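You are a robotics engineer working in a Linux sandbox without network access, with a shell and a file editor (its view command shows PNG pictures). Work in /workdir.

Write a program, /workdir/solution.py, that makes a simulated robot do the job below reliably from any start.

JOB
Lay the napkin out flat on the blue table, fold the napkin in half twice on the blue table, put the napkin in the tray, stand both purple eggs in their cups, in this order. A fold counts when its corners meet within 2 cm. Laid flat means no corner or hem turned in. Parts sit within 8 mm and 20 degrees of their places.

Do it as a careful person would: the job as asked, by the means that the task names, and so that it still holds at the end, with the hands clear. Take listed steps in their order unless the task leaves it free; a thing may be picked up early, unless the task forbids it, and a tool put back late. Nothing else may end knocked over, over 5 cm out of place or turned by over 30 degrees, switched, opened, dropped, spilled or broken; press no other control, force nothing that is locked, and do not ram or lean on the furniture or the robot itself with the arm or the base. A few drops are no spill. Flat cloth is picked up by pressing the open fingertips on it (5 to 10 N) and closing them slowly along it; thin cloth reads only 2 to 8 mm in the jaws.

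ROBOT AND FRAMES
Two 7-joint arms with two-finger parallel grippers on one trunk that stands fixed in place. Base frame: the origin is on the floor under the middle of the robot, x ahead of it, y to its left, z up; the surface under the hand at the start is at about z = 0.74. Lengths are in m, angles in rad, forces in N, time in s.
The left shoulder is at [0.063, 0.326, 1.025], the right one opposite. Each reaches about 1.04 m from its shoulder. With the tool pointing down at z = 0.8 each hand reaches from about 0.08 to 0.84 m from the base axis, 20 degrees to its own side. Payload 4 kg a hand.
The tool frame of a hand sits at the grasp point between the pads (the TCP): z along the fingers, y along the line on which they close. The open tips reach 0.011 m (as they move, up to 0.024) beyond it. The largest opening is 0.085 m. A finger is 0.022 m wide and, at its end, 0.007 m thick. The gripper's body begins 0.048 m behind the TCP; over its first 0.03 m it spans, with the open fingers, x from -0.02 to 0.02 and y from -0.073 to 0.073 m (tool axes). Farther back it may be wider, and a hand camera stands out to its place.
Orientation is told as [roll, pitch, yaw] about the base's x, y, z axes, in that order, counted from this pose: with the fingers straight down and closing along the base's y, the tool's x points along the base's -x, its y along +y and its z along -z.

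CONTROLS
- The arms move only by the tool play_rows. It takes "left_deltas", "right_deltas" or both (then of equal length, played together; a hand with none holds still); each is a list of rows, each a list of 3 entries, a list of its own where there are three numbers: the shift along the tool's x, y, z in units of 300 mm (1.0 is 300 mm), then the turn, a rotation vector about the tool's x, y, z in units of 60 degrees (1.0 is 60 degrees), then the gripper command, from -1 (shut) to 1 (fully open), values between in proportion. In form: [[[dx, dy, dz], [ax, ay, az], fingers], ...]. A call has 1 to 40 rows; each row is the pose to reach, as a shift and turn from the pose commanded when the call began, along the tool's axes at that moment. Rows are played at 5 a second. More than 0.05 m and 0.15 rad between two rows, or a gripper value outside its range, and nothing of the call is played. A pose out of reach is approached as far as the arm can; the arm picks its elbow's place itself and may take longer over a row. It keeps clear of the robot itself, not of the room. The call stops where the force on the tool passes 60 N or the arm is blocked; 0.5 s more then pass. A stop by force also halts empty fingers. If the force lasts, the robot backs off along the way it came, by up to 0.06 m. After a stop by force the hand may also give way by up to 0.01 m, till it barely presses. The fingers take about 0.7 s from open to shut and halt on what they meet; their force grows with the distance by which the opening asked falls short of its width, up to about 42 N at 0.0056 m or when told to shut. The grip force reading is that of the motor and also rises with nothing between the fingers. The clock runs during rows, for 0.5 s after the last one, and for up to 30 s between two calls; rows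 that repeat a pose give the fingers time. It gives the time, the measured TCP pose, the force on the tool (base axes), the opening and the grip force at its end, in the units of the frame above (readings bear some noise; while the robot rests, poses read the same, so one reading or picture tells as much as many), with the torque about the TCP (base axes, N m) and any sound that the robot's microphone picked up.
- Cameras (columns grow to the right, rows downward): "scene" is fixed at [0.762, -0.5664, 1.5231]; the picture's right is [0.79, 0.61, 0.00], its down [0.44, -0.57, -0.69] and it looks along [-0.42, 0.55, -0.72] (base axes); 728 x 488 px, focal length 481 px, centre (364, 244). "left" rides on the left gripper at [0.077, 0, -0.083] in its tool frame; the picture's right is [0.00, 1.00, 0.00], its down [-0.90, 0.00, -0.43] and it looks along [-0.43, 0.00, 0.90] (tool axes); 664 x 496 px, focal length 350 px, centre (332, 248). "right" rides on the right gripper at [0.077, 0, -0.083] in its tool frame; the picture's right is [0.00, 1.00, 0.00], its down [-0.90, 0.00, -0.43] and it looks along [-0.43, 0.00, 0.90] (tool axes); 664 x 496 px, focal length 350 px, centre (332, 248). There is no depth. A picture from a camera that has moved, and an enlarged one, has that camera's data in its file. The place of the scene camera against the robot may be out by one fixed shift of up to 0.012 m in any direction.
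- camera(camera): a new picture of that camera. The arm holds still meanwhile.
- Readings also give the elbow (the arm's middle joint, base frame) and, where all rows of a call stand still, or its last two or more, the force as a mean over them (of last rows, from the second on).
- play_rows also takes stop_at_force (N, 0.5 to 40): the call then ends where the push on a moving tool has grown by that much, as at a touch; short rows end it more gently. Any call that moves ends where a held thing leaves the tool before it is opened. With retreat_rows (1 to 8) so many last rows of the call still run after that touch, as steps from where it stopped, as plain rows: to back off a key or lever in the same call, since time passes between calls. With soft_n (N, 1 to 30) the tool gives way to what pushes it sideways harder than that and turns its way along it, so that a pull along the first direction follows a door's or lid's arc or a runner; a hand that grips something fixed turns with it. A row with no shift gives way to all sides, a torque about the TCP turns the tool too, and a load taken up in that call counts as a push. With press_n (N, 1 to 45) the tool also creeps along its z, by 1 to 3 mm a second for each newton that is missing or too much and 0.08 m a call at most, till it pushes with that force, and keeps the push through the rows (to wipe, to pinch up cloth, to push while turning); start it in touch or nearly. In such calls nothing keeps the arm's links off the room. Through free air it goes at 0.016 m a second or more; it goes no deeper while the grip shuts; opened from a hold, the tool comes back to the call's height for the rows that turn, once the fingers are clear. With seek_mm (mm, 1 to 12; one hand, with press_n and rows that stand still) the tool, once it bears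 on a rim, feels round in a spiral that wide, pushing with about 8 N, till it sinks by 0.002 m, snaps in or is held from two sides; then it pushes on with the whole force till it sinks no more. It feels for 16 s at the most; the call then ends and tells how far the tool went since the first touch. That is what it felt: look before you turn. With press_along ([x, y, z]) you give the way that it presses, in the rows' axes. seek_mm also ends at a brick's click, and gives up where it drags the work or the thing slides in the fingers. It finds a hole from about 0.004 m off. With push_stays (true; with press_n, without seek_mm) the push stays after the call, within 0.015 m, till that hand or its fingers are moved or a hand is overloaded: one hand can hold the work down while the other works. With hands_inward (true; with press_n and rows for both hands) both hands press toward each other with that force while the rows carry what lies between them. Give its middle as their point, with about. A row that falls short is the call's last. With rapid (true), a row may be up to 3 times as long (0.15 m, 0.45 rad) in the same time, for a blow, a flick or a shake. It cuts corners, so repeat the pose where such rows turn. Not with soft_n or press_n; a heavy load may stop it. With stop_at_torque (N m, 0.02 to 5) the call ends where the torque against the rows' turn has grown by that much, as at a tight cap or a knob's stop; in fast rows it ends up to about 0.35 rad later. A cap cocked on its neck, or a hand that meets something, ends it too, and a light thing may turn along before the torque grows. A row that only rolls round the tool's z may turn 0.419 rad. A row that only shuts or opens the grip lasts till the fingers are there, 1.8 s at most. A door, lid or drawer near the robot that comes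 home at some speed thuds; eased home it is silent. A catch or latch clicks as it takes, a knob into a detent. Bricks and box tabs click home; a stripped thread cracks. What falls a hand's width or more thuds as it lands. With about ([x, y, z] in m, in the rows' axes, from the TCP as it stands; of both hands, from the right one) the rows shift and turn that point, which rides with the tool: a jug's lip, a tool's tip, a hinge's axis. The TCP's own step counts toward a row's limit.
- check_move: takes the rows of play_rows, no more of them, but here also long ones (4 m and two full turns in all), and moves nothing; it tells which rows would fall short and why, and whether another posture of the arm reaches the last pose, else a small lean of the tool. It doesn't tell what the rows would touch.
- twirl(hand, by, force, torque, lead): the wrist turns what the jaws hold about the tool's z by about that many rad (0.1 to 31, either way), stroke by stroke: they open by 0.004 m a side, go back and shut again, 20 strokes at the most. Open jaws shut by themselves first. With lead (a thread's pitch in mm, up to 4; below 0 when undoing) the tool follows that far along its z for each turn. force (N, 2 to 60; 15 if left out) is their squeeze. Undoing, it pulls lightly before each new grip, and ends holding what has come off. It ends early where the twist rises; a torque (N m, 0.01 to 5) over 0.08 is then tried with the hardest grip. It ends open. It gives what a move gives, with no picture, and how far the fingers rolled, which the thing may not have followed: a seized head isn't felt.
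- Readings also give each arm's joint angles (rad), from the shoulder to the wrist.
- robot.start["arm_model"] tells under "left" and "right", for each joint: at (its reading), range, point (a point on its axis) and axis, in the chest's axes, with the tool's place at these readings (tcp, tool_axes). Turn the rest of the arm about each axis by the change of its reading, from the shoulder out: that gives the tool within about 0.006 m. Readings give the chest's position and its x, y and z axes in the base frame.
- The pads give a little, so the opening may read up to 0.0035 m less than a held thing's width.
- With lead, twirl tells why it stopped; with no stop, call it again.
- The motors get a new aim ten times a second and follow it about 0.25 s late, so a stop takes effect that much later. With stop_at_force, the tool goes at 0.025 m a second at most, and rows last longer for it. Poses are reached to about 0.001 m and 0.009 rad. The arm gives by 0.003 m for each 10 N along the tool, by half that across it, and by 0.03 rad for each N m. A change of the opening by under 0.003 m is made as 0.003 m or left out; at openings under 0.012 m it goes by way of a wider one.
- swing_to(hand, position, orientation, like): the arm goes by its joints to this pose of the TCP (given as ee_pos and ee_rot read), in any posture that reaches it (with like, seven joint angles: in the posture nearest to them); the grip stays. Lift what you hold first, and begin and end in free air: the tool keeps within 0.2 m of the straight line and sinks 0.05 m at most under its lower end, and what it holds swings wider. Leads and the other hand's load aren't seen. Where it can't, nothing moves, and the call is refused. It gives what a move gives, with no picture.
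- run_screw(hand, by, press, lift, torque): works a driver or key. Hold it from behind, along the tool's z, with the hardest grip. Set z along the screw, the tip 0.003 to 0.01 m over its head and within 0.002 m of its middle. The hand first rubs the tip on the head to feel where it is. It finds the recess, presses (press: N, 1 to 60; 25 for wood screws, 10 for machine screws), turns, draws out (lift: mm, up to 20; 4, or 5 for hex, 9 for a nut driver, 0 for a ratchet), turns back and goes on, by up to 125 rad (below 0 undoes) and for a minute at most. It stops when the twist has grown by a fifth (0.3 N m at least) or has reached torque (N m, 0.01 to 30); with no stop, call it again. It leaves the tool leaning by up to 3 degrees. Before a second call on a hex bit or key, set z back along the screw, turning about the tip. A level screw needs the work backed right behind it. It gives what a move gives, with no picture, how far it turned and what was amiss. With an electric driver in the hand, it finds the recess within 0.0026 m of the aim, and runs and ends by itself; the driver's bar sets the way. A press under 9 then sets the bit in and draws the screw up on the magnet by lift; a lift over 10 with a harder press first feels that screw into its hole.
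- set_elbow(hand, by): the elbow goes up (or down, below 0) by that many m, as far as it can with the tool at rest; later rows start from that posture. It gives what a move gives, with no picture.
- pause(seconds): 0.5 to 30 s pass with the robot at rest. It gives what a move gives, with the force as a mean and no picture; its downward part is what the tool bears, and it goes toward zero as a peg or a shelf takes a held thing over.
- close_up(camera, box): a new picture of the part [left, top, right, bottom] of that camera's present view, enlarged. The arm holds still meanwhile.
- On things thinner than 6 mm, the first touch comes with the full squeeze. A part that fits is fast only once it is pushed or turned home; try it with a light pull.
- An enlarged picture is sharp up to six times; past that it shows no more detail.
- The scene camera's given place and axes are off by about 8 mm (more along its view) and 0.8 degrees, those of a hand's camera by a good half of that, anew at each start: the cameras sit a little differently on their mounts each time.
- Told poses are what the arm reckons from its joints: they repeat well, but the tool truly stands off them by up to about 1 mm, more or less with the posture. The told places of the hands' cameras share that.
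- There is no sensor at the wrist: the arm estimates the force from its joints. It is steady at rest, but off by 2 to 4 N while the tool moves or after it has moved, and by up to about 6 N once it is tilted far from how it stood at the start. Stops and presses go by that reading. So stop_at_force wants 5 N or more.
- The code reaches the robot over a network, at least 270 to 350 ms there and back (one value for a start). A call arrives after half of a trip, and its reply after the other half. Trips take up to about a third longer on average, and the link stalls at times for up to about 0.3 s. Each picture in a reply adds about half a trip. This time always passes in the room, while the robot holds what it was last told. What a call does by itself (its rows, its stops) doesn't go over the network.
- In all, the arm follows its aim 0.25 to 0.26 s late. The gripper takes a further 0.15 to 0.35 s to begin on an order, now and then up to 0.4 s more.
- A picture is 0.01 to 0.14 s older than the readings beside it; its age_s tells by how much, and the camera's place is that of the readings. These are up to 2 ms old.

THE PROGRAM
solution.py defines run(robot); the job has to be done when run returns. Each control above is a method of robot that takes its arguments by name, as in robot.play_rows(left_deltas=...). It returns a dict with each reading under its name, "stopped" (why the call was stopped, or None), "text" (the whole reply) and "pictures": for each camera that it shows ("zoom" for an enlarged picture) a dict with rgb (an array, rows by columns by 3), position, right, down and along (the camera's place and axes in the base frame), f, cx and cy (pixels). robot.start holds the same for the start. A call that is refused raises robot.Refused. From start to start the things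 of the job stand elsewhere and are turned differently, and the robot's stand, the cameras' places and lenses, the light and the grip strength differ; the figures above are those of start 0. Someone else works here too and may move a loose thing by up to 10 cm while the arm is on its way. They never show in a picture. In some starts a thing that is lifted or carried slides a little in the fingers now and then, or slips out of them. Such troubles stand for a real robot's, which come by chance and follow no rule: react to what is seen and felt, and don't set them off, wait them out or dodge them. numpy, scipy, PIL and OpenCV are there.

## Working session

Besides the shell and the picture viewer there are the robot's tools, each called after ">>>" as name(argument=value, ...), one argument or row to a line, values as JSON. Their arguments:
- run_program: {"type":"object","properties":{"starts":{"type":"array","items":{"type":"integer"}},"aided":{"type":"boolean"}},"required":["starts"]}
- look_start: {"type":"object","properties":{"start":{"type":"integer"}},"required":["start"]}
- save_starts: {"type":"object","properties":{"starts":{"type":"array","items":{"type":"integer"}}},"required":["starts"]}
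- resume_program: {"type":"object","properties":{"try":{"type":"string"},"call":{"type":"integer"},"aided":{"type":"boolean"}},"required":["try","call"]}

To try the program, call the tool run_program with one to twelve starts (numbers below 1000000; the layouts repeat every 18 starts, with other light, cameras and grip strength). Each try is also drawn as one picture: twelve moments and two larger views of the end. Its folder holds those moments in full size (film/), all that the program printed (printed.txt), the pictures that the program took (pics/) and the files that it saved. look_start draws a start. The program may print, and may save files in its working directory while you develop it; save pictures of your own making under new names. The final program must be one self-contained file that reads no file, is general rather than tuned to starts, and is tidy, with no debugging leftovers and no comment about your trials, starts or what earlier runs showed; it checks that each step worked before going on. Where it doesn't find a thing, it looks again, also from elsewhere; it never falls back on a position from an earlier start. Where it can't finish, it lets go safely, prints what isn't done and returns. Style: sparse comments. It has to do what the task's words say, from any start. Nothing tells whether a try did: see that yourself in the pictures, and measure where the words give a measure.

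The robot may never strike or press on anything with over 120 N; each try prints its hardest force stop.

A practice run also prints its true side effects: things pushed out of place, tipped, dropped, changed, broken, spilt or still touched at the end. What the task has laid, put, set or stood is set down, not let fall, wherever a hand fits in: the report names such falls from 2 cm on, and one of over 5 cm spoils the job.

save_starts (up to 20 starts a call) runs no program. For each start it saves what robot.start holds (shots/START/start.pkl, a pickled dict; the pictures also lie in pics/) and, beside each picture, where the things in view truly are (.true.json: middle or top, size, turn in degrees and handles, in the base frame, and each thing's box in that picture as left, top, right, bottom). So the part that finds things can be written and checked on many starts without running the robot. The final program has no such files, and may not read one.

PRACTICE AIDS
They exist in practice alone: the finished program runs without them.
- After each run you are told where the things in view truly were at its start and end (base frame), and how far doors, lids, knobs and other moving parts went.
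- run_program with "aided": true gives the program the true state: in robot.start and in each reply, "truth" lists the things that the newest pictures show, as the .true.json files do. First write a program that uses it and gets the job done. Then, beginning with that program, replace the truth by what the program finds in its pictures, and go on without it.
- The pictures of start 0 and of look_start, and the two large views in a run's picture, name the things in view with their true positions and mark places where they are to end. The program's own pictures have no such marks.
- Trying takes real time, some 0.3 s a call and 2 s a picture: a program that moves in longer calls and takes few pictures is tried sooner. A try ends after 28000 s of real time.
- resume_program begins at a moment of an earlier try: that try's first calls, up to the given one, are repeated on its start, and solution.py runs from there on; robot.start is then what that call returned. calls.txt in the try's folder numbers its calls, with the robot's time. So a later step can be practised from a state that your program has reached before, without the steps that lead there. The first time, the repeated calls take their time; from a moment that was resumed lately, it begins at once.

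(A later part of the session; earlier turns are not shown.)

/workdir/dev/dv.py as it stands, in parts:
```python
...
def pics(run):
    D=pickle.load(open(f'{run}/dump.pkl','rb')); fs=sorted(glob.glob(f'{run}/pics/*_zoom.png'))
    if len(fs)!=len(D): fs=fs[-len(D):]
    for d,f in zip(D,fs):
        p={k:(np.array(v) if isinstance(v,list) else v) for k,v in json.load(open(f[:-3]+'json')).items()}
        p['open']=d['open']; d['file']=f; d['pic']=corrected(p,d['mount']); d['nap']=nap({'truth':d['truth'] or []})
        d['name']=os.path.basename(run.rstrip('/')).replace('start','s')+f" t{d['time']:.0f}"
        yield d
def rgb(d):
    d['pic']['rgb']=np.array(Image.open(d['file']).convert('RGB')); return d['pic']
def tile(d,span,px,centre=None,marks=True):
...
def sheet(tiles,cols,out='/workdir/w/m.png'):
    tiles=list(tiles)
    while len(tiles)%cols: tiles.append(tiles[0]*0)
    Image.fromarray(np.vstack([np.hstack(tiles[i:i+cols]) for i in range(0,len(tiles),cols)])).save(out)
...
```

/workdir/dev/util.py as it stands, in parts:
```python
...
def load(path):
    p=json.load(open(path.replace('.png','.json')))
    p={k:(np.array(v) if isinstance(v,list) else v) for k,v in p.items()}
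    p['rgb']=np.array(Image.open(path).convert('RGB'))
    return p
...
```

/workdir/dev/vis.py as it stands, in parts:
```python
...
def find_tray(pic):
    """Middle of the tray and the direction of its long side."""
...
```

```bash
cd /workdir/dev; cat job2.py; cat egg.py; cat dbg.py; cat m2.py m3.py; cat times.py; head -c 600 ids.py; tail -n 12 ids.py | cut -c1-200
```

```text
    # The tray

    def look_at_tray(self):
        """The napkin as it shows in the tray, if it does; finds the tray anew."""
        A = self.arms
        for aside in ((0, 0), (0.1, 0), (0, 0.1), (0, -0.1)):
            A.travel({"right": aimed("right", v3(self.tray + aside, RIM), 0.62, lean=(-0.25, 0)), "left": self.rest("left")})
            pic = A.shot("right")
            tray = find_tray(pic)
            log("tray", tray)  #D
            if tray:
                self.tray, self.tray_way = tray
                return pic
        raise GiveUp("the tray was not found")

    def into_tray(self, cloth, facing):
        """Pinches the middle of the last crease, and draws the napkin over the rim and into the tray."""
        A = self.arms
        f = cloth.frame()
        i = min(range(4), key=lambda i: perp(unit(f[i] - f[i - 1])) @ facing)
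        inward = perp(unit(f[i] - f[i - 1]))
        crease = (f[i] + f[i - 1]) / 2
        behind = perp(self.tray_way)
        grip = grip_at("right", crease, inward, (-0.007, 0.043), behind)
        hung("t.start", A, inward, crease)  #D
        if VAR.get("par"):  #D
            g = grip_at("right", crease + 0.012 * inward, perp(inward), (-0.035, 0.035), perp(behind))  #D
            grip = g  #D
        if not self.pinch({"right": grip}, [(0, 1 - VAR.get("par", 0))] * 2, (0.002, 0.02), 0.004):
            return self.let_go(["right"])
        hung("t.pinched", A, inward, crease, "right")  #D
        lead = dist(crease, f.mean(0)) - (0.012 if VAR.get("par") else 0.036)

        def at(back, z):
            return {"right": reachable("right", pose(v3(self.tray + back * behind, z), grip.pose.yaw + grip.turn, 0))}

        self.carry(({"right": A.at["right"].moved(0.02 * UP)}, 0.012), (at(0.21, 0.765), 0.012, 12), (at(0.16, 0.795), 0.015), (at(0.06, 0.795), 0.015),
                   (at(0.03 - lead, 0.762), 0.015), (at(-lead, 0.753), 0.01))
        hung("t.laid", A, behind, self.tray, "right")  #D
        if VAR.get("par"):  #D
            A.go({"right": A.at["right"].but(tip=v3(A.at["right"].tip, 0.749))})  #D
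            self.stroke({"right": np.zeros(2)}, 0.07)  #D
            return self.let_go(["right"])  #D
        now = {"right": A.at["right"].but(width=0.03)}
        A.play([now] * 4 + between(now, {"right": now["right"].moved(v3(-behind * 0.03))}, 0.015))
        self.let_go(["right"], 0.03)

    # Eggs

    def egg_scene(self):
        """Rough places of both eggs, and points on the stand and on the tray's rim."""
        A = self.arms
        A.straighten("right")
        eggs = []
        for aside in ((0.08, -0.13), (0.2, -0.13), (-0.05, -0.13), (0.08, 0.2)):
            aim = self.tray + aside
            A.travel({"right": aimed("right", v3(aim, TABLE), 0.68, lean=(-0.3, 0)), "left": self.rest("left")}, height=0.88)
            pic = A.shot("right")
            if aside == (0.08, -0.13):
                self.tray, self.tray_way = find_tray(pic) or (self.tray, self.tray_way)
                plan = Plan(pic, aim - 0.35, aim + 0.35, TABLE + 0.008, 0.003)
            eggs += [p for p, _ in find_eggs(pic) if all(dist(p, q) > 0.03 for q in eggs)]
            if len(eggs) >= 2:
                break
        r, g, b = plan.rgb.transpose(2, 0, 1)
        stand = plan.opened(g > 1.35 * np.maximum(r, b), 0.012)
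        rim = self.over_tray(plan.grid, 0.002) & ~self.over_tray(plan.grid, -0.008)
        return eggs, [np.insert(plan.grid[stand], 2, TABLE + 0.015, 1), np.insert(plan.grid[rim], 2, RIM, 1)]

    def egg_view(self, near):
        pic = self.arms.shot("right")
        return [(pic["position"], outline) for p, outline in find_eggs(pic, near[2]) if dist(p, near) < 0.025][:1]

    def egg_views(self, near):
        """The egg's outlines from two sides and from above."""
        across = perp(unit((near - SHOULDER["right"])[:2]))
        views = []
        for lean in (0.5, -0.5, 0):
            self.arms.travel({"right": aimed("right", near, 0.26, lean=lean * across - (0.1, 0))}, height=0.86)
            views += self.egg_view(near)
        return views

    def look_at_cups(self):
        A = self.arms
        for far, within in ((0.3, 0.04), (0.55, 0.15), (0.3, 0.04)):
            near = self.cups.mean(0)
            A.travel({"right": aimed("right", v3(near, CUP_TOP), far, lean=(-0.18, 0))}, height=0.88)
            pic = A.shot("right")
            eggs = [next((cup for cup in self.cups if dist(cup, p[:2]) < 0.009), p) for p, _ in find_eggs(pic)]
            cups = find_cups(pic, near, within, eggs)
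            log("cups", cups)  #D
            if cups is not None:
                self.cups = cups
                if dist(cups.mean(0), near) < 0.02 and within < 0.1:
                    return
        raise GiveUp("the cups were not found")

    def move_egg(self, egg, views, cup, tops, others):
        """Takes the egg to the cup in the best way that the arm can do; tells whether there was one."""
        A = self.arms
        rims = [np.insert(c + 0.0235 * WAYS, 2, CUP_TOP, 1) for c in self.cups]
        domes = [np.insert(p[:2] + r * WAYS, 2, SEAT + z, 1) for p in others for r, z in ((0.021, 0.008), (0.016, 0.02), (0.011, 0.026), (0.005, 0.028))]
        relief = Relief(np.vstack(tops + rims + domes))
        options = [(worth - sum(dist(grip.wrist, p.wrist) < 0.02 and abs(grip.yaw - p.yaw) < 0.3 for p in self.tried) - 2 * (z > 0.85), grip, end, z)
                   for worth, grip, end in ways_to_cup(egg, cup, relief) for z in (0.804, 0.855)]
        options.sort(key=lambda option: -option[0])
        for worth, grip, end, z in options[:40] + options[40::25]:
            across = [{"right": p.but(tip=v3(p.tip, z), width=EGG_SHUT)} for p in (grip, end)]
            path = [row["right"] for row in between(*across, 0.015)]
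            if (all(ease(p, relief) > 0 for p in [grip.back(0.04), grip.back(0.08), *path, end.back(0.04), end.back(0.08)])
                    and (z > 0.85 or all(dist(p.tip[:2], q[:2]) > 0.052 for p in path for q in others))):
                approach = A.way_to({"right": grip.back(0.08)}, 0.88)
                log("  try", round(worth, 2), grip.tip, grip.yaw, grip.lean, end.tip, end.yaw, end.lean, z)  #D
                if A.can(*approach, {"right": grip}, *across, {"right": end}):
                    break
        else:
            return False
        self.tried.append(grip)
        A.go(*approach)
        last = self.egg_view(egg.middle)
        seen = last and fit_egg(views + last, egg.middle)
        if not seen or dist(seen.middle, egg.middle) > 0.003 or seen.axis @ egg.axis < 0.95:
            return True
        if A.go(({"right": grip}, 0.02), stop_at_force=12):
            A.play([{"right": grip.but(width=w)} for w in (0.052, 0.045, EGG_SHUT, EGG_SHUT)])
            log("  grip", A.reply["time"], A.width("right"), A.reply["right_grasp_force"], A.reply["right_joint angles"])  #D
            if A.width("right") > EGG_SHUT + 0.002 and A.go((across[0], 0.012), (across[1], 0.02), (across[1], 1, 2)):
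                A.go(({"right": end}, 0.01), stop_at_force=12)
                log("  set", A.reply["time"], A.width("right"), A.force("right"), A.reply["right_joint angles"])  #D
            elif A.width("right") > EGG_SHUT + 0.002:
                A.go((across[0], 0.02), ({"right": grip.but(width=EGG_SHUT)}, 0.012))
            A.play([{"right": A.at["right"].but(width=w)} for w in [0.046] * 8 + [0.052] * 4 + [EGG_OPEN] * 3])
        A.go(({"right": A.at["right"].back(0.08)}, 0.02))
        return True

    def stand_eggs(self):
        self.tried = []
        for _ in range(12):
            places, tops = self.egg_scene()
            self.look_at_cups()
            cup_of = [next((k for k in (0, 1) if dist(p[:2], self.cups[k]) < 0.02), None) for p in places]
            log("EGGS", self.arms.reply["time"], np.array(places), cup_of, egg_truth(self.arms))  #D
            standing = 0
            for i in sorted(range(len(places)), key=lambda i: (cup_of[i] is None, dist(places[i][:2], self.tray))):
                views = self.egg_views(places[i])
                egg = fit_egg(views, places[i])
                if egg and cup_of[i] is not None and egg.axis[2] > 0.975 and egg.middle[2] < SEAT + 0.004:
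                    standing += 1
                elif egg:
                    cup = self.cups[cup_of[i] if cup_of[i] is not None else int(0 in cup_of)]
                    if self.move_egg(egg, views, cup, tops, [p for p in places if p is not places[i]]):
                        break
            if standing == 2:
                return
        raise GiveUp("the eggs would not both stand in their cups")


EGG_OPEN, EGG_SHUT = 0.062, 0.038
# The hand as boxes: spans along the tool's x and y, and back from the fingertips.
HAND_BOXES = (((-0.011, 0.011), (0.031, 0.039), (0.003, 0.04)), ((-0.014, 0.014), (0.031, 0.06), (0.04, 0.07)),
              ((-0.02, 0.02), (0.0, 0.07), (0.072, 0.11)), ((-0.054, 0.1), (0.0, 0.02), (0.1, 0.14)),
              ((-0.046, 0.1), (0.0, 0.046), (0.14, 0.18)), ((-0.046, 0.046), (0.0, 0.046), (0.18, 0.38)))
HAND_POINTS = np.array([(x, s * y, -z) for box in HAND_BOXES for s in (1, -1)
                        for x, y, z in itertools.product(*(np.linspace(a, b, 2 + int((b - a) / 0.014)) for a, b in box))])


class Relief:
    """The heights of what stands on the table, from points on its tops, with sloping flanks for a margin."""

    def __init__(self, tops, res=0.002):
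        self.res, self.lo, self.size = res, tops.min(0)[:2] - 0.03, ((np.ptp(tops, axis=0)[:2] + 0.06) / res).astype(int)
        heights = np.full(self.size, TABLE)
        np.maximum.at(heights, self.cells(tops), tops[:, 2])
        self.heights = ndimage.grey_dilation(heights, structure=-5 * res * np.maximum(np.hypot(*np.mgrid[-8:9, -8:9]) - 1.5, 0))

    def cells(self, points):
        return tuple(np.clip(np.rint((points[:, :2] - self.lo) / self.res).astype(int), 0, self.size - 1).T)

    def gap(self, points):
        return (points[:, 2] - self.heights[self.cells(points)]).min()


def ease(p, relief):
    """How well the right hand can take this pose, by its reach, its wrist's bend and twist and its room; below zero it cannot."""
    arm, rot = p.wrist - SHOULDER["right"], p.rot
    reach = np.linalg.norm(arm)
    if not 0.29 < reach < REACH:
        return -9
    dip = math.acos((reach ** 2 + FOREARM ** 2 - UPPER_ARM ** 2) / (2 * reach * FOREARM))
    x, y, z = Rot.from_rotvec(dip * v3(perp(unit(arm[:2])))).apply(arm / reach) @ rot
    bend, twist, gap = math.acos(z), math.atan2(y, x), relief.gap(p.tip + HAND_POINTS @ rot.T)
    if not (0.45 < bend < 1.9 and abs(twist) < 2.45 and gap > 0.001):
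        return -9
    return (3 + 50 * min(gap, 0.012) - 2 * abs(reach - 0.55) - 0.5 * (bend - 1.25) ** 2 - 0.1 * twist ** 2
            - 0.6 * p.lean @ p.lean - abs(rot[2, 1]))


def egg_grips(egg, pitch, width, level=0.25):
    """Poses that close across the egg's axis, with the fingers at that angle to it."""
    side = unit(np.cross(UP, egg.axis) + (0, 1e-6, 0))
    frame = np.stack([np.cross(side, egg.axis), side, egg.axis], 1)
    for rot in frame @ Rot.from_euler("ZY", [(angle(w), pitch) for w in WAYS]).as_matrix() @ FLIP:
        if rot[2, 2] < -0.66 and abs(rot[2, 1]) < level:
            p = pose_of(egg.middle + 0.008 * rot[:, 2], rot, width)
            yield p.but(yaw=fit_yaw("right", p.tip, p.yaw, 0, 2 * PI))


def ways_to_cup(egg, cup, relief):
    """Pairs of a grip and a pose at the cup, each with its worth; a lying egg may be left aslant there, to be taken anew."""
    goals = [(0, Egg(v3(cup, SEAT), UP))]
    if egg.axis[2] < 0.5:
        goals += [(2 * tilt, Egg(v3(cup + 0.003 * way, SEAT - 0.001), v3(way * math.sin(tilt), math.cos(tilt))))
                  for tilt in (0.8, 1.05) for way in WAYS[::2]]
    for pitch in np.arange(-7, 8) * PI / 12:
        grips = [(ease(p, relief), p) for p in egg_grips(egg, pitch, EGG_OPEN)]
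        ends = [(ease(p, relief) - cost, p) for cost, goal in goals for p in egg_grips(goal, pitch, EGG_SHUT, 0.01)] if grips else []
        for (a, grip), (b, end) in itertools.product(grips, ends):
            if min(a, b) > -5:
                yield a + b - 0.1 * abs(end.yaw - grip.yaw), grip, end


VAR, SID = {}, [0]
RES = "0"


def report(tag, A, cloth, k=None):
    T = nap(A.seen)
    c = np.array(T["own_corners"]) if T else np.zeros((4, 3))
    out = []
    for q in (cloth.points() if cloth else []):
        j = int(np.argmin(np.linalg.norm(c[:, :2] - q.p, axis=1)))
        if (q.match > 0.55 or dist(c[j, :2], q.p) < 0.008) and (k is None or dist(k.p, q.p) < 0.03):
            d = np.round((q.p - c[j, :2]) * 1000).astype(int)
            out.append(f"c{j}k{q.kind}:{q.match:.2f}({d[0]},{d[1]})")
    if tag == "close":
        return log("  close", *out)
    log(tag, A.reply["time"], T and T["lies_open"], "top", T and T["top_z"], [round(dist(c[i], c[i - 1]) * 1000) for i in range(4)], "z", np.round((c[:, 2] - TABLE) * 1000).astype(int),
        cloth and f"area {cloth.area / SIDE ** 2:.3f} {'' if cloth.whole else 'CUT'}", *out)


def run(robot):
    import traceback, pickle
    SID[0] = IDS[min(IDS, key=lambda k: abs(k - robot.start.get("left_ee_pos", [0])[0]))]
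    if robot.start["time"] > 1:
        SID[0] = TIMES[min(TIMES, key=lambda t: abs(t - robot.start["time"]))]
        log("resumed", robot.start["time"], SID[0])
    try:
        main(robot)
    except Exception:
        log("CRASH", traceback.format_exc())
    pickle.dump(DUMP, open("dump.pkl", "wb"))


def gaps(tag, A):
    T = nap(A.seen)
    if T:
        c = np.array(T["own_corners"])
        log(tag, A.reply["time"], "open", T["lies_open"], "top", T["top_z"], "z", np.round((c[:, 2] - TABLE) * 1000).astype(int),
            "d01,12,23,30,02,13", [round(dist(c[i], c[j]) * 1000) for i, j in ((0, 1), (1, 2), (2, 3), (3, 0), (0, 2), (1, 3))], np.round((c[2] - c[1])[:2] * 1000).astype(int), np.round((c[3] - c[0])[:2] * 1000).astype(int))


REF = []


def corners(tag, A, shoot=False, cam="left"):
    if shoot:
        TAG[0] = tag
        A.shot(cam)
    T = nap(A.seen)
    if T:
        c = np.array(T["own_corners"])
        q = np.stack([(c[:, :2] - REF[0]) @ REF[1], (c[:, :2] - REF[0]) @ REF[2], c[:, 2] - TABLE], 1)
        log("  @" + tag, str(np.round(q * 1000).astype(int).tolist()).replace(" ", ""), round(1000 * max(dist(p, q) for p in c for q in c)),
            round(1000 * max(dist(p[:2], q[:2]) for p in c for q in c)), [A.width(h) for h in HANDS if A.width(h) < 0.02])


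def egg_truth(A):
    return [(t["centre"], t["yaw"], t["tilt"]) for t in A.seen.get("truth", []) if t["name"] == "purple egg"]


def hung(tag, A, along, origin=None, cam="left"):
    TAG[0] = tag
    A.shot(cam)
    T = nap(A.seen)
    if T:
        c = np.array(T["own_corners"])
        o = np.mean([A.at[h].tip[:2] for h in HANDS], 0) if origin is None else origin
        q = np.stack([(c[:, :2] - o) @ along, (c[:, :2] - o) @ perp(along), c[:, 2] - TABLE], 1)
        log("  @" + tag, str(np.round(q * 1000).astype(int).tolist()).replace(" ", ""), [A.width(h) for h in HANDS if A.width(h) < 0.02])


def main(robot):
    J = Job(robot); A = J.arms
    sid = SID[0]
    k = [0, 1, 2, 3, 4, 5, 8, 9, 11, 13, 15, 16].index(sid)
    VAR.update(limit=290, inset=(0.016, 0.03)[k % 2], wide=(OPEN, OPEN, 0.068)[k % 3], par=k // 2 % 2)
    log("VAR", VAR)
    quick(J, sid)
    if not J.fold_once(J.flatten()):
        return
    TAG[0] = "fold1"
    cloth = J.overview()
    gaps("FOLD1", A)
    facing = J.fold_twice(cloth.frame())
    TAG[0] = "fold2"
    cloth = J.overview()
    gaps("FOLD2", A)
    J.into_tray(cloth, facing)
    TAG[0] = "tray"
    A.travel({"right": aimed("right", v3(J.tray, RIM), 0.62, lean=(-0.25, 0)), "left": J.rest("left")})
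    hung("t.free", A, perp(J.tray_way), J.tray, "right")
    gaps("TRAY", A)
    log("PLACE", np.array(nap(A.seen)["centre"][:2]) - TRAYS[SID[0]])


def main(robot):
    J = Job(robot); A = J.arms
    quick(J, SID[0])
    J.stand_eggs()
TIMES = {287.7: 0, 348.5: 1, 145.9: 11, 282.8: 13, 517.8: 15, 107.6: 16, 109.2: 2, 254.4: 3, 216.7: 4, 111.1: 5, 409.3: 8, 109.8: 9, 323.8: 0, 384.4: 1, 186.1: 11, 316.0: 13, 549.2: 15, 142.4: 16, 143.4: 9, 288.5: 3, 252.0: 4, 145.5: 5, 443.7: 8}
IDS = {0.4801: 0, 0.4424: 1, 0.5073: 2, 0.5342: 3, 0.4969: 4, 0.4972: 5, 0.4214: 6, 0.4389: 7, 0.5307: 8, 0.4503: 9, 0.4653: 10, 0.4111: 11, 0.504: 12, 0.476: 13, 0.4333: 14, 0.5033: 15, 0.448: 16, 0.5254: 17}
MOUNTS = {16: [[-0.0023, 0.0028, -0.0056, 0.0017, -0.0, 0.0003], [-0.0009, 0.0122, -0.0006, -0.0002, -0.0009, -0.004], [0.5248, -0.2465], [0.5248, -0.3147]], 9: [[-0.0007, 0.003, 0.0081, -0.0008, 0.0048, -0.004], [-0.0009, -0.0013, -0.0076, -0.0028, -0.0, -0.0014], [0.5249, -0.0452], [0.5249, -0.1135]], 0: [[0.0038, -0.0003, 0.0028, -0.0017, 0.0019, 0.0004], [-0.0003, 0.0029, -0.009, -0.
def quick(J, sid, swing=True):
    A = J.arms
    if sid not in MOUNTS:
        return J.survey()
    m = MOUNTS[sid]
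    A.mount, J.cups = {"left": np.array(m[0]), "right": np.array(m[1])}, np.array(m[2:])
    J.tray, J.tray_way, J.edge = np.array(TRAYS[sid]), np.array([1.0, 0]), TRAYS[sid][0] - 0.195
    J.site = np.array([max(J.edge + 0.04, 0.31) + SIDE / 2, J.tray[1] + 0.38])
    if swing:
        A.swing("right", pose([0.45, -0.28, 1.02], PI, OPEN))
        A.swing("left", pose([0.45, 0.26, 1.02], PI, OPEN))
```

```bash
cd /workdir/dev; sed -n '/# Folding/,$p' job_047.py; echo ------; sed -n '/# Folding/,$p' job_045.py; cat mk.py; cat dv.py; cat fl.sh lg.sh
```

```text
    # Folding

    def fold_once(self, square):
        """Lifts the napkin by its middle line, so that it hangs doubled, and lays it down aslant."""
        A = self.arms
        left = max(range(4), key=lambda i: square[i][1] + square[i - 1][1])
        grips = {}
        for h, i in (("left", left), ("right", left - 2)):
            hem, along = (square[i] + square[i - 1]) / 2, unit(square[i] - square[i - 1])
            grips[h] = grip_at(h, hem + 0.018 * perp(along), along, (-0.025, 0.025), heading(angle(along) + SLANT))
        if not self.pinch(grips, [(0, 0), (0.006, 0)], (HELD, 0.005)):
            return self.let_go()
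        ends = [A.at[h].tip[:2] for h in HANDS]
        start, span, first = np.mean(ends, 0), dist(*ends) - 0.002, angle(ends[0] - ends[1])
        turn = PI / 2 + SLANT - first
        goal = self.site + (0.02, -0.02) - heading(SLANT) * SIDE / 4

        def at(middle, z, part=1.0):
            row = {h: pose(v3(middle + SIGN[h] * span / 2 * heading(first + turn * part), TABLE + z), g.pose.yaw + turn * part, 0) for h, g in grips.items()}
            return {h: grounded(reachable(h, p)) for h, p in row.items()}

        def ahead(d, z):
            return at(goal + heading(SLANT) * d, z)

        over = goal + heading(SLANT) * 0.23
        lift = [(at(start, 0.19, 0), 0.025), *[(at(start + (over - start) * t, 0.19, t), 0.025) for t in (0.25, 0.5, 0.75, 1)], (at(over, 0.19), 1, 5)]
        self.carry(*lift, *[(ahead(d, z), 0.018) for d, z in ((0.22, 0.165), (0.15, 0.135), (0.03, 0.025))], (ahead(0, 0.01), 0.012))
        self.let_go(width=0.025)

    def fold_twice(self, cloth):
        """Turns the far end of the doubled napkin over onto its near end."""
        A = self.arms
        f = cloth.frame()
        i = min(range(4), key=lambda i: (f[i] + f[i - 1]) @ (-1, 1) + 10 * (dist(f[i], f[i - 1]) > 0.25))
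        ends, goals = {"left": f[i], "right": f[i - 1]}, {"left": f[i - 3], "right": f[i - 2]}
        along = unit(goals["left"] - ends["left"])
        across = -perp(along)
        inset = {"left": 0.028, "right": 0.016}
        lean = {"left": 0.08, "right": 0.36}
        REF[:] = goals["left"], along, across  #D
        corners("start", A)  #D

        def at(h, p, z, width=0.0, tilt=0.0):
            tip = v3(p - SIGN[h] * across * inset[h], TABLE + z)
            q = grounded(reachable(h, pose(tip, fit_yaw(h, p, angle(across) + PI, 0, 2 * PI), width, SIGN[h] * across * lean[h])))
            return q.but(lean=q.lean - along * tilt)

        def over(t, z):
            shift = 0.006 * across - 2 * 0.037 * along
            return {h: at(h, ends[h] + along * 0.038 + (goals[h] - ends[h] + shift) * t, z) for h in HANDS}

        grips = {h: Grip(at(h, ends[h] + along * 0.0165, 0.001, 0.043, 0.05), along, 0) for h in HANDS}
        if not self.pinch(grips, [(0, 1)], (0.0022, 0.006)):
            self.stroke({h: -along for h in HANDS}, 0.06)
            return self.let_go()
        arc = [(over(t, z), 0.025) for t, z in ((0.08, 0.04), (0.25, 0.09), (0.5, 0.11), (0.75, 0.085), (0.9, 0.045))]
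        self.carry(*arc, (over(1, 0.01), 0.015))
        corners("carried", A, True)  #D
        A.play([{h: A.at[h].but(width=OPEN) for h in HANDS}] * 3)
        corners("opened", A, True)  #D
        self.sweep({h: at(h, goals[h] - along * 0.06, 0.004) for h in HANDS}, along)
        corners("swept", A, True)  #D
        return -along
------
    # Folding

    def fold_once(self, square):
        """Lifts the napkin by its middle line, so that it hangs doubled, and lays it down aslant."""
        A = self.arms
        left = max(range(4), key=lambda i: square[i][1] + square[i - 1][1])
        grips = {}
        for h, i in (("left", left), ("right", left - 2)):
            hem, along = (square[i] + square[i - 1]) / 2, unit(square[i] - square[i - 1])
            grips[h] = grip_at(h, hem + 0.018 * perp(along), along, (-0.025, 0.025), heading(angle(along) + SLANT))
        if not self.pinch(grips, [(0, 0), (0.006, 0)], (HELD, 0.005)):
            return self.let_go()
        ends = [A.at[h].tip[:2] for h in HANDS]
        start, span, first = np.mean(ends, 0), dist(*ends) - 0.002, angle(ends[0] - ends[1])
        turn = PI / 2 + SLANT - first
        goal = self.site + (0.02, -0.02) - heading(SLANT) * SIDE / 4

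        def at(middle, z, part=1.0):
            row = {h: pose(v3(middle + SIGN[h] * span / 2 * heading(first + turn * part), TABLE + z), g.pose.yaw + turn * part, 0) for h, g in grips.items()}
            return {h: grounded(reachable(h, p)) for h, p in row.items()}

        def ahead(d, z):
            return at(goal + heading(SLANT) * d, z)

        over = goal + heading(SLANT) * 0.23
        lift = [(at(start, 0.19, 0), 0.025), *[(at(start + (over - start) * t, 0.19, t), 0.025) for t in (0.25, 0.5, 0.75, 1)], (at(over, 0.19), 1, 5)]
        self.carry(*lift, *[(ahead(d, z), 0.018) for d, z in ((0.22, 0.165), (0.15, 0.135), (0.03, 0.025))], (ahead(0, 0.01), 0.012))
        self.let_go(width=0.025)

    def fold_twice(self, cloth):
        """Turns the far end of the doubled napkin over onto its near end."""
        A = self.arms
        f = cloth.frame()
        i = min(range(4), key=lambda i: (f[i] + f[i - 1]) @ (-1, 1) + 10 * (dist(f[i], f[i - 1]) > 0.25))
        ends, goals = {"left": f[i], "right": f[i - 1]}, {"left": f[i - 3], "right": f[i - 2]}
        along = unit(goals["left"] - ends["left"])
        across = -perp(along)
        inset = {"left": 0.028, "right": 0.016}
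        lean = {"left": 0.08, "right": 0.36}
        REF[:] = goals["left"], along, across  #D
        corners("start", A)  #D

        def at(h, p, z, width=0.0, tilt=0.0):
            tip = v3(p - SIGN[h] * across * inset[h], TABLE + z)
            q = grounded(reachable(h, pose(tip, fit_yaw(h, p, angle(across) + PI, 0, 2 * PI), width, SIGN[h] * across * lean[h])))
            return q.but(lean=q.lean - along * tilt)

        def over(t, z):
            shift = 0.006 * across - 2 * 0.037 * along
            return {h: at(h, ends[h] + along * 0.038 + (goals[h] - ends[h] + shift) * t, z) for h in HANDS}

        grips = {h: Grip(at(h, ends[h] + along * 0.0165, 0.001, 0.043, 0.05), along, 0) for h in HANDS}
        if not self.pinch(grips, [(0, 1), (0.004, 1)], (0.0022, 0.006)):
            return self.let_go()
        arc = [(over(t, z), 0.025) for t, z in ((0.08, 0.04), (0.25, 0.09), (0.5, 0.11), (0.75, 0.085), (0.9, 0.045))]
        self.carry(*arc, (over(1, 0.01), 0.015))
        corners("carried", A, True)  #D
        A.play([{h: A.at[h].but(width=OPEN) for h in HANDS}] * 3)
        corners("opened", A, True)  #D
        down = {h: at(h, goals[h] - along * 0.06, 0.004, tilt=0.03) for h in HANDS}
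        A.go(({h: A.at[h].moved(0.035 * UP) for h in HANDS}, 0.02), ({h: p.moved(0.04 * UP) for h, p in down.items()}, 0.02, 5), (down, 0.015))
        self.stroke({h: along for h in HANDS})
        self.let_go()
        corners("swept", A, True)  #D
        return -along
"""kinematic mock: mk.py sid 'code using J, A'"""
import pickle, json, sys, os, runpy, numpy as np, math
from scipy.spatial.transform import Rotation as Rot
F=np.diag([-1.,1,-1])
class Robot:
    class Refused(Exception): pass
    def __init__(s,n):
        s.start=pickle.load(open(f'/workdir/shots/{n}/start.pkl','rb')); s.r=dict(s.start,stopped=None,text='')
    def play_rows(s,rapid=False,**k):
        for h in ('left','right'):
            rows=k.get(h+'_deltas')
            if not rows: continue
            assert len(rows)<=40
            R=Rot.from_euler('xyz',s.r[h+'_ee_rot']).as_matrix()@F; p=np.array(s.r[h+'_ee_pos']); q0,Q0=p,R; n=len(rows)
            for d,a,g in rows:
                q=p+R@np.array(d)*0.3; Q=R@Rot.from_rotvec(np.array(a)*math.pi/3).as_matrix()
                assert np.linalg.norm(q-q0)<0.05*(1+2*rapid) and Rot.from_matrix(Q0.T@Q).magnitude()<0.15*(1+2*rapid)
                q0,Q0=q,Q
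            s.r[h+'_ee_pos']=q.tolist(); s.r[h+'_ee_rot']=Rot.from_matrix(Q@F).as_euler('xyz').tolist(); s.r[h+'_gripper_width']=max(0.003,(g+1)/2*0.085)
        s.r['time']+=n*0.2+0.9
        print(round(s.r['time'],1),n,*[np.round(s.r[h+'_ee_pos']+s.r[h+'_ee_rot']+[s.r[h+'_gripper_width']],3).tolist() for h in ('left','right') if h+'_deltas' in k],*[x for x in k if 'deltas' not in x])
        return dict(s.r)
    def swing_to(s,hand,position,orientation,like=None):
        s.r[hand+'_ee_pos']=position; s.r[hand+'_ee_rot']=orientation; return dict(s.r)
    def close_up(s,camera,box): return dict(pictures={'zoom':s.start['pictures'][camera]})
os.chdir('/tmp'); open('log.txt','w')
G=runpy.run_path('/workdir/solution.py'); G=G['run'].__globals__
sid=int(sys.argv[1]); G['J']=J=G['Job'](Robot(sid)); G['A']=J.arms; G['quick'](J,sid)
exec(sys.argv[2],G)
import pickle, json, glob, os, sys
from PIL import Image
_d=os.path.dirname(os.path.abspath(__file__))
exec(open(_d+'/core.py').read()); exec(open(_d+'/vis.py').read())
def pics(run):
    D=pickle.load(open(f'{run}/dump.pkl','rb')); fs=sorted(glob.glob(f'{run}/pics/*_zoom.png'))
    if len(fs)!=len(D): fs=fs[-len(D):]
    for d,f in zip(D,fs):
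        p={k:(np.array(v) if isinstance(v,list) else v) for k,v in json.load(open(f[:-3]+'json')).items()}
        p['open']=d['open']; d['file']=f; d['pic']=corrected(p,d['mount']); d['nap']=nap({'truth':d['truth'] or []})
        d['name']=os.path.basename(run.rstrip('/')).replace('start','s')+f" t{d['time']:.0f}"
        yield d
def rgb(d):
    d['pic']['rgb']=np.array(Image.open(d['file']).convert('RGB')); return d['pic']
def tile(d,span,px,centre=None,marks=True):
    pic=rgb(d); T=d['nap']
    c=np.array(centre if centre is not None else T['centre'][:2] if T else onto(pic,[332,248],TABLE))
    pl=Plan(pic,c-span/2,c+span/2+span/px,0.741,span/px); im=np.ascontiguousarray(pl.rgb[:px,:px][::-1,::-1].clip(0,255).astype('u1'))
    if T and marks:
        for j,q in enumerate(T['own_corners']):
            rc=(np.array(q[:2])-pl.lo)/pl.res; P=(int(px-1-rc[1]),int(px-1-rc[0]))
            cv2.circle(im,P,2,(255,0,0),-1); cv2.putText(im,f"{j}",(P[0]+3,P[1]),0,0.4,(255,0,0),1)
    cv2.putText(im,d['name']+(f" {T['lies_open']}" if T else '')+' '+d['tag'],(2,11),0,0.4,(255,255,255),1)
    return im
def sheet(tiles,cols,out='/workdir/w/m.png'):
    tiles=list(tiles)
    while len(tiles)%cols: tiles.append(tiles[0]*0)
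    Image.fromarray(np.vstack([np.hstack(tiles[i:i+cols]) for i in range(0,len(tiles),cols)])).save(out)
def high(d): return d['pic']['position'][2]>1.2 and d['time']>73
if __name__=='__main__':
    cols,span,px=int(sys.argv[1]),float(sys.argv[2]),int(sys.argv[3]); cond=sys.argv[4]
    sheet([tile(d,span,px) for r in sys.argv[5:] for d in pics(r) if eval(cond,globals(),dict(d=d,t=d['time'],tag=d['tag']))][:60],cols)
#!/bin/bash
# per run: cycle tags, then the log from the last flat look on
for r in "$@"; do echo "== $(basename $r) $(grep CYCLE $r/log.txt | awk '{printf "%s ",$2}')"; n=$(grep -n "square" $r/log.txt | tail -1 | cut -d: -f1); tail -n +${n:-1} $r/log.txt | grep -E "${P:-FOLD|TRAY|PLACE|pinch|!|lost|CRASH|GiveUp}" | sed -E "s/ top [0-9.]+//; s/^  +/ /; s/d01,12,23,30,02,13 //; s/\[-?[0-9.]+, -?[0-9.]+\], [0-9.]+, (0\.[0-9]+\))/\1/g; s/, /,/g; s/'//g" | cut -c1-150; done
#!/bin/bash
# compact log view: lg.sh "grep pattern" runs...
p=$1; shift
for r in "$@"; do echo "== $r"; grep -E "$p" $r/log.txt | sed -E 's/ top [0-9.]+//; s/area //; s/overview/ov/; s/^  +/ /' | cut -c1-${W:-150}; done
```

```bash
cd /workdir; cat dev/t12.py; python dev/t12.py 2>&1 | head -50; grep -E "@|CYCLE|overview" runs/052_start15/log.txt | tail -22 | cut -c1-170
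```

```text
import sys; sys.path.insert(0,'/workdir/dev')
from dv import *
for r in sorted(glob.glob('runs/0[345]*')):
    if not os.path.exists(r+'/dump.pkl'): continue
    D=[d for d in pickle.load(open(r+'/dump.pkl','rb')) if nap({'truth':d['truth'] or []})]
    N=[nap({'truth':d['truth']}) for d in D]
    k=next((i for i,n in enumerate(N) if 0.47<n['lies_open']<0.55 and D[i]['tag'] in('fold1',) ),None)
    if k is None: continue
    j=max([i for i in range(k) if N[i]['lies_open']>0.92],default=None)
    if j is None: continue
    a,b=np.array(N[j]['own_corners']),np.array(N[k]['own_corners'])
    near=np.argsort(a[:,0])[:2]; near=near[np.argsort(-a[near,1])]; far=np.argsort(a[:,0])[2:]; far=far[np.argsort(-a[far,1])]
    u,v=heading(1.0),heading(1.0+PI/2); d=(b[near]-b[far])[:,:2]
    cyc=[l.split()[1] for l in open(r+'/log.txt') if l.startswith('CYCLE')]
    print(r[5:].replace('start','s'),' '.join(cyc[-3:]),'| z near',np.round((a[near,2]-TABLE)*1000).astype(int),'far',np.round((a[far,2]-TABLE)*1000).astype(int),'B-T across',np.round(d@u*1000).astype(int),'along',np.round(d@v*1000).astype(int))
037_s0 w1 w-1 | z near [1 1] far [3 1] B-T across [-9  0] along [-4 -4]
037_s1 w1 w-1 | z near [ 4 11] far [3 2] B-T across [-11  -2] along [-2 -2]
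037_s10 w1 w-1 | z near [1 9] far [7 4] B-T across [-6 -2] along [-3 -2]
037_s15 w1 w-1 w1 | z near [1 1] far [1 5] B-T across [-4 -8] along [-5 -5]
037_s2 w1 w-1 | z near [1 1] far [7 1] B-T across [ -4 -10] along [ 0 -4]
037_s5 w1 w-1 | z near [1 1] far [1 7] B-T across [ 3 -1] along [-6 -6]
037_s6 w1 w-1 w1 | z near [1 1] far [2 1] B-T across [-3 -4] along [-5 -4]
037_s7 w1 w-1 w1 | z near [1 1] far [ 2 12] B-T across [-1 -2] along [-4 -4]
037_s8 w1 w1 | z near [2 3] far [2 1] B-T across [-4 -1] along [-5 -4]
037_s9 w1 w-1 w1 | z near [1 1] far [6 1] B-T across [-1 -1] along [-1 -3]
047_s0 w1 w-1 w1 | z near [10  1] far [1 1] B-T across [-11  -7] along [-18  -6]
047_s1 w-1T w1 w-1T | z near [1 4] far [5 7] B-T across [-2 -1] along [ 0 -1]
047_s11 w1 w-1 | z near [2 3] far [1 5] B-T across [-1  3] along [ 1 -6]
047_s13 w1 w-1 w-1T | z near [ 1 12] far [1 4] B-T across [ 5 -5] along [-2 -4]
047_s15 w1 w-1 w1 | z near [1 1] far [4 5] B-T across [-8 -1] along [-8 -8]
047_s16 w1 | z near [1 1] far [1 1] B-T across [ 0 -3] along [-4 -6]
047_s2 w1 | z near [1 4] far [2 1] B-T across [-8 -4] along [-8 -6]
047_s3 w-1 w1 w1T | z near [1 9] far [1 1] B-T across [-2  2] along [-2 -5]
047_s4 w1 w-1 w1T | z near [9 9] far [8 1] B-T across [-40 -28] along [-2 -4]
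047_s5 w1 | z near [1 2] far [1 7] B-T across [ -2 -33] along [-14 -15]
047_s8 w-1 w1 w1 | z near [ 1 11] far [6 1] B-T across [-5  1] along [ 2 -1]
047_s9 w1 | z near [1 1] far [6 1] B-T across [-8  0] along [7 6]
048_s16  | z near [1 1] far [1 1] B-T across [-4 -5] along [-3 -5]
049_s5  | z near [1 2] far [1 7] B-T across [-3  1] along [-1 -3]
050_s4  | z near [9 9] far [8 1] B-T across [-36 -28] along [-3 -5]
051_s11  | z near [2 3] far [1 5] B-T across [-6  3] along [ 4 -4]
052_s11 w1 w-1 | z near [1 1] far [4 7] B-T across [-3  0] along [-8 -5]
052_s15 w1 w-1 w1T | z near [ 9 10] far [6 1] B-T across [-37 -26] along [6 7]
052_s2 w1 w-1T w-1 | z near [1 6] far [7 1] B-T across [12 -1] along [ 1 -3]
052_s3 w1 | z near [1 1] far [1 7] B-T across [-1 -6] along [-11 -10]
052_s4 w-1 w1 w1 | z near [1 8] far [1 1] B-T across [-4 -5] along [-1  0]
052_s5 w1 | z near [1 1] far [3 5] B-T across [-5  2] along [-5 -6]
052_s8 w1 | z near [2 7] far [6 4] B-T across [-5 -1] along [-4 -4]
052_s9 w1 | z near [1 1] far [6 1] B-T across [-4  1] along [-3 -4]
overview 89.1 0.89 top 0.769 [282, 339, 341, 346] z [1, 1, 1, 2] area 0.911  c2k0:0.97(1,0) c3k1:0.92(1,-2) c1k0:0.85(1,8)
overview 115.2 0.96 top 0.759 [290, 340, 356, 355] z [1, 1, 1, 2] area 0.981 CUT c2k0:0.97(0,0) c1k1:0.93(1,3) c0k2:0.65(-30,-12)
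overview 116.9 0.96 top 0.759 [290, 340, 356, 355] z [1, 1, 1, 2] area 0.979 CUT c2k0:0.96(0,0) c1k1:0.93(1,3) c0k2:0.67(-30,-11)
CYCLE w1T 0.289 [0.7509, 0.3845] - [0.7144, 0.0915] -
overview 159.0 0.98 top 0.752 [344, 355, 347, 353] z [1, 8, 10, 12] area 1.000  c1k1:0.95(3,2) c0k2:0.93(1,-2) c2k0:0.86(0,3) c3k1:0.84(-2,-1)
overview 184.5 0.98 top 0.752 [349, 357, 352, 351] z [1, 6, 9, 10] area 1.009  c0k2:0.95(1,-2) c1k1:0.95(2,1) c3k1:0.90(-2,-3) c2k0:0.89(-1,2)
  @start [[180,-175,1],[170,181,6],[-182,173,9],[-169,-177,10]] []
  @pinched [[153,-181,1],[151,177,6],[-155,176,9],[-146,-180,10]] [0.0019, 0.0019]
  @hangs [[-23,-180,29],[45,170,26],[25,180,28],[-45,-168,26]] [0.0019, 0.0019]
  @laid [[149,-182,1],[155,176,5],[116,182,1],[123,-173,1]] [0.0019, 0.0019]
  @free [[197,-184,1],[202,174,4],[165,179,1],[171,-177,1]] []
overview 220.3 0.51 top 0.755 [27, 357, 38, 356] z [1, 4, 1, 1] area 0.509  c3k1:0.95(-83,-121) c0k2:0.94(2,0) c2k0:0.91(-66,-119) c1k1:0.84(1,2)
  @start [[181,85,1],[-176,89,4],[-182,52,1],[174,59,1]] []
  @pinched [[145,83,1],[-139,89,5],[-145,54,1],[140,55,1]] [0.0109, 0.004]
  @hangs [[-19,-71,10],[32,-90,28],[6,-75,8],[11,-51,12]] [0.0104, 0.004]
  @laid [[137,-62,1],[139,-89,6],[155,-80,1],[145,-33,2]] [0.0104, 0.004]
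  @free [[165,-73,1],[155,-102,7],[173,-93,1],[169,-46,3]] []
overview 256.5 0.26 top 0.769 [28, 31, 21, 48] z [1, 7, 1, 3] area 0.268  c3k2:0.73(-54,-134) c1k1:0.62(142,-94) c2k1:-0.11(-2,-3) c1k1:-0.23(7,-3)
  @t.start [[175,-58,1],[165,-88,7],[183,-78,1],[179,-30,3]] []
  @t.pinched [[184,-60,1],[180,-90,7],[197,-75,1],[184,-29,3]] [0.0024]
  @t.laid [[98,-57,6],[82,-81,13],[115,-69,6],[105,-26,9]] [0.0019]
  @t.free [[98,-58,6],[83,-80,12],[113,-71,6],[106,-27,9]] []
```

```bash
cd /workdir; ls runs | sed -E 's/_start.*//' | uniq -c | tail -22 | tr '\n' ' '; for r in runs/037_*; do echo "== $r"; grep -E "  @|FOLD|pinch" $r/log.txt | tail -7 | cut -c1-140 | sed -E "s/\[-?[0-9.]+, -?[0-9.]+\], [0-9.]+, (0\.[0-9]+\))/\1/g" | grep -vE "FOLD1|carried|opened"; done
```

```text
      1 031       1 032       1 033      12 034       1 035       1 036      12 037       3 038       3 039       1 040      12 041       8 042       1 043       1 044       1 045       1 046      12 047       1 048       1 049       1 050       1 051      12 052 == runs/037_start0
  @start [[-359,-3,1],[-7,-14,14],[-4,-5,9],[-356,-3,2]] 356 355 []
  pinch 182.8 [('left', 0.0061), ('right', 0.0032)]
  pinch 192.0 [('left', 0.0032)]
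  @swept [[-13,-5,13],[-2,-7,2],[-7,7,1],[3,-7,15]] 22 17 []
FOLD2 213.0 open 0.26 top 0.764 z [13, 2, 1, 15] d01,12,23,30,02,13 [16, 15, 22, 17, 18, 14] [12, 9] [-15, 7]
== runs/037_start1
  @start [[-361,-4,1],[-5,-13,1],[-3,-2,2],[-358,-2,1]] 358 358 []
  pinch 153.8 [('left', 0.0053), ('right', 0.0027)]
  @swept [[-13,-10,16],[-7,-7,1],[-5,3,3],[-6,-1,12]] 20 15 []
FOLD2 176.0 open 0.27 top 0.757 z [16, 1, 3, 12] d01,12,23,30,02,13 [17, 10, 10, 12, 20, 12] [4, 9] [-2, 11]
== runs/037_start10
  @start [[-360,-9,1],[-5,-9,2],[-3,-2,9],[-357,-7,5]] 357 357 []
  pinch 158.9 [('left', 0.0041), ('right', 0.0041)]
  @swept [[-10,-2,15],[-3,-10,1],[0,-5,4],[-1,-2,10]] 17 10 []
FOLD2 182.2 open 0.27 top 0.755 z [15, 1, 4, 10] d01,12,23,30,02,13 [17, 7, 7, 10, 15, 12] [0, 6] [-7, 5]
== runs/037_start15
  @start [[-361,-10,1],[-7,-8,1],[-2,-4,2],[-357,-3,5]] 359 359 []
  pinch 200.2 [('left', 0.0045), ('right', 0.0032)]
  @swept [[-8,-10,12],[-11,-9,1],[-6,-5,1],[-2,0,9]] 16 13 []
FOLD2 221.9 open 0.27 top 0.757 z [12, 1, 1, 9] d01,12,23,30,02,13 [11, 6, 11, 12, 12, 16] [-2, 6] [0, 12]
== runs/037_start2
  @start [[-356,-19,15],[-3,-8,1],[-2,-4,6],[-351,-9,11]] 354 354 []
  pinch 152.5 [('left', 0.0024), ('right', 0.0024)]
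  @swept [[-6,-18,11],[-6,-6,1],[-3,-4,5],[0,-17,3]] 15 14 []
FOLD2 173.2 open 0.27 top 0.755 z [11, 1, 5, 3] d01,12,23,30,02,13 [15, 5, 14, 10, 15, 13] [-1, 3] [-5, 4]
== runs/037_start3
  pinch 99.9 [('left', 0.008), ('right', 0.0021)]
  pinch 133.4 [('left', 0.0021), ('right', 0.0021)]
  pinch 170.8 [('left', 0.0021), ('right', 0.0024)]
  pinch 205.5 [('left', 0.0021), ('right', 0.0021)]
  pinch 241.0 [('left', 0.0021), ('right', 0.0024)]
  pinch 275.7 [('left', 0.0024), ('right', 0.0018)]
  pinch 310.5 [('left', 0.0021), ('right', 0.0021)]
== runs/037_start4
  pinch 101.2 [('left', 0.0023), ('right', 0.0016)]
  pinch 136.3 [('left', 0.0021), ('right', 0.0021)]
  pinch 170.6 [('left', 0.0021), ('right', 0.0021)]
  pinch 205.3 [('left', 0.0021), ('right', 0.006)]
  pinch 239.4 [('left', 0.0021), ('right', 0.0021)]
  pinch 272.4 [('left', 0.0021), ('right', 0.0023)]
  pinch 306.0 [('left', 0.0021), ('right', 0.0016)]
== runs/037_start5
  @start [[-364,-4,2],[-9,-1,1],[-3,-4,2],[-358,-3,8]] 361 361 []
  pinch 150.0 [('left', 0.0036), ('right', 0.0051)]
  @swept [[-11,3,12],[-10,3,1],[-2,1,1],[-3,0,2]] 14 9 []
FOLD2 170.2 open 0.27 top 0.757 z [12, 1, 1, 2] d01,12,23,30,02,13 [11, 8, 1, 13, 14, 8] [-8, 2] [-8, 2]
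== runs/037_start6
  @start [[-364,-9,1],[-8,-10,1],[-3,-7,1],[-361,-6,1]] 362 362 []
  pinch 193.6 [('left', 0.008), ('right', 0.0032)]
  pinch 202.7 [('left', 0.0071)]
  @swept [[-10,-8,11],[-9,-4,1],[-3,-1,1],[-1,-12,13]] 16 11 []
FOLD2 225.6 open 0.27 top 0.756 z [11, 1, 1, 13] d01,12,23,30,02,13 [11, 7, 16, 10, 14, 16] [-3, 6] [-10, 2]
== runs/037_start7
  @start [[-357,-7,2],[-6,-6,1],[-2,-5,2],[-353,-5,12]] 355 355 []
  pinch 188.9 [('left', 0.0069), ('right', 0.0032)]
  pinch 197.7 [('left', 0.0044)]
  @swept [[1,-2,12],[-2,-4,1],[0,-2,2],[9,-6,2]] 13 11 []
FOLD2 219.7 open 0.26 top 0.756 z [12, 1, 2, 2] d01,12,23,30,02,13 [11, 3, 10, 13, 10, 11] [0, 3] [-9, 1]
== runs/037_start8
  @start [[-363,-5,1],[-8,-8,1],[-3,-4,3],[-359,-4,1]] 361 361 []
  pinch 151.9 [('left', 0.0019), ('right', 0.0013)]
  pinch 161.6 [('left', 0.0024), ('right', 0.0024)]
  @swept [[48,-20,12],[13,-8,1],[20,-2,1],[45,-16,11]] 39 37 []
FOLD2 183.8 open 0.27 top 0.758 z [12, 1, 1, 11] d01,12,23,30,02,13 [39, 9, 30, 5, 35, 34] [-3, 9] [5, 2]
== runs/037_start9
  @start [[-359,-1,1],[-5,-2,1],[-4,-1,7],[-356,-1,2]] 355 355 []
  pinch 288.1 [('left', 0.0036), ('right', 0.0036)]
  @swept [[-17,-2,13],[-8,-1,1],[-5,-1,5],[-12,-4,13]] 15 11 []
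FOLD2 309.6 open 0.27 top 0.756 z [13, 1, 5, 13] d01,12,23,30,02,13 [15, 5, 11, 5, 14, 13] [-2, 1] [-5, 1]
```

```bash
cd /workdir; cat > dev/t13.py <<'E'
import sys; sys.path.insert(0,'/workdir/dev')
from dv import *
T=[]
for r in sorted(glob.glob('runs/052*'))+sorted(glob.glob('runs/047*')):
    for d in pics(r):
        if d['tag'] in('t.free','tray') and d['pic']['position'][2]>1.2 and d['hand']=='right' and d['nap'] and d['nap']['lies_open']<0.33:
            tr=next(t for t in d['truth'] if t['name']=='tray')
            f=find_tray(rgb(d)); print(d['name'],d['tag'],None if f is None else np.round((f[0]-tr['centre'][:2])*1000,1),np.round((np.array(d['nap']['centre'][:2])-tr['centre'][:2])*1000))
            T.append(tile(d,0.4,300,tr['centre'][:2],False))
sheet(T[:12],4)
print(d['truth'][0], d['nap'])
E
python dev/t13.py
```

```text
Traceback (most recent call last):
  File "/workdir/dev/t13.py", line 7, in <module>
    tr=next(t for t in d['truth'] if t['name']=='tray')
StopIteration
```

View /workdir/w/m.png

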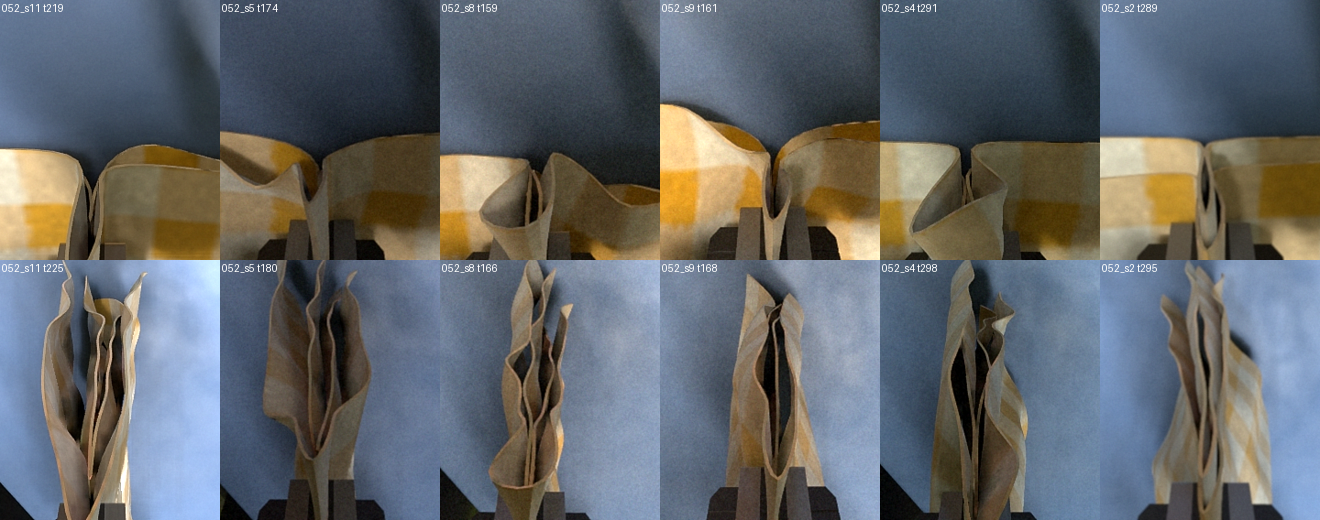

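```bash
cd /workdir; sed -i "s/t\['name'\]=='tray'/'tray' in t['name']/; s/^print(d\['truth'\]\[0\].*/print([t['name'] for t in d['truth']])/" dev/t13.py; python dev/t13.py
```

```text
Traceback (most recent call last):
  File "/workdir/dev/t13.py", line 8, in <module>
    f=find_tray(rgb(d)); print(d['name'],d['tag'],None if f is None else np.round((f[0]-tr['centre'][:2])*1000,1),np.round((np.array(d['nap']['centre'][:2])-tr['centre'][:2])*1000))
                                                                                        ~~^^^^^^^^^^
KeyError: 'centre'
```

```bash
cd /workdir; python - <<'E'
import json,glob
for t in json.load(open(glob.glob('shots/0/pics/*scene.true.json')[0])):
    print(str(t)[:260])
E
sed -i "s/tr\['centre'\]/(tr.get('centre') or tr.get('top') or tr['top_centre'])/g" dev/t13.py; python dev/t13.py
```

```text
time_s
things
052_s11 t266 t.free [-1.  -1.8] [ 8. -4.]
052_s15 t317 t.free [0. 0.] [-4.  8.]
052_s2 t349 t.free None [-8.  6.]
052_s3 t272 t.free None [-14.   9.]
052_s4 t341 t.free [-2.  0.] [ -6. -12.]
052_s5 t221 t.free None [ 5. -7.]
052_s8 t223 t.free [-0.  2.] [ 2. -2.]
052_s9 t277 t.free None [-9.  0.]
047_s0 t417 tray [-2.  0.] [-7. -2.]
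047_s1 t479 tray [-0. -0.] [0. 3.]
047_s11 t279 tray None [ -1. -20.]
047_s11 t282 tray None [ -1. -20.]
047_s11 t285 tray None [ -1. -20.]
047_s11 t288 tray [-2. -2.] [ -1. -20.]
047_s13 t376 tray [-0.  0.] [  3. -15.]
047_s15 t609 tray [-0. -0.] [-25. -12.]
047_s16 t200 tray [-1. -1.] [ -7. -13.]
047_s5 t202 tray None [-5. -2.]
047_s5 t204 tray None [-5. -2.]
047_s5 t207 tray None [-5. -2.]
047_s5 t210 tray None [-5. -2.]
047_s8 t504 tray [-0.  2.] [-1. -8.]
['napkin', 'blue table', 'breakfast tray', 'purple egg', 'purple egg', 'tray', 'double egg cup', 'drying stand']
```

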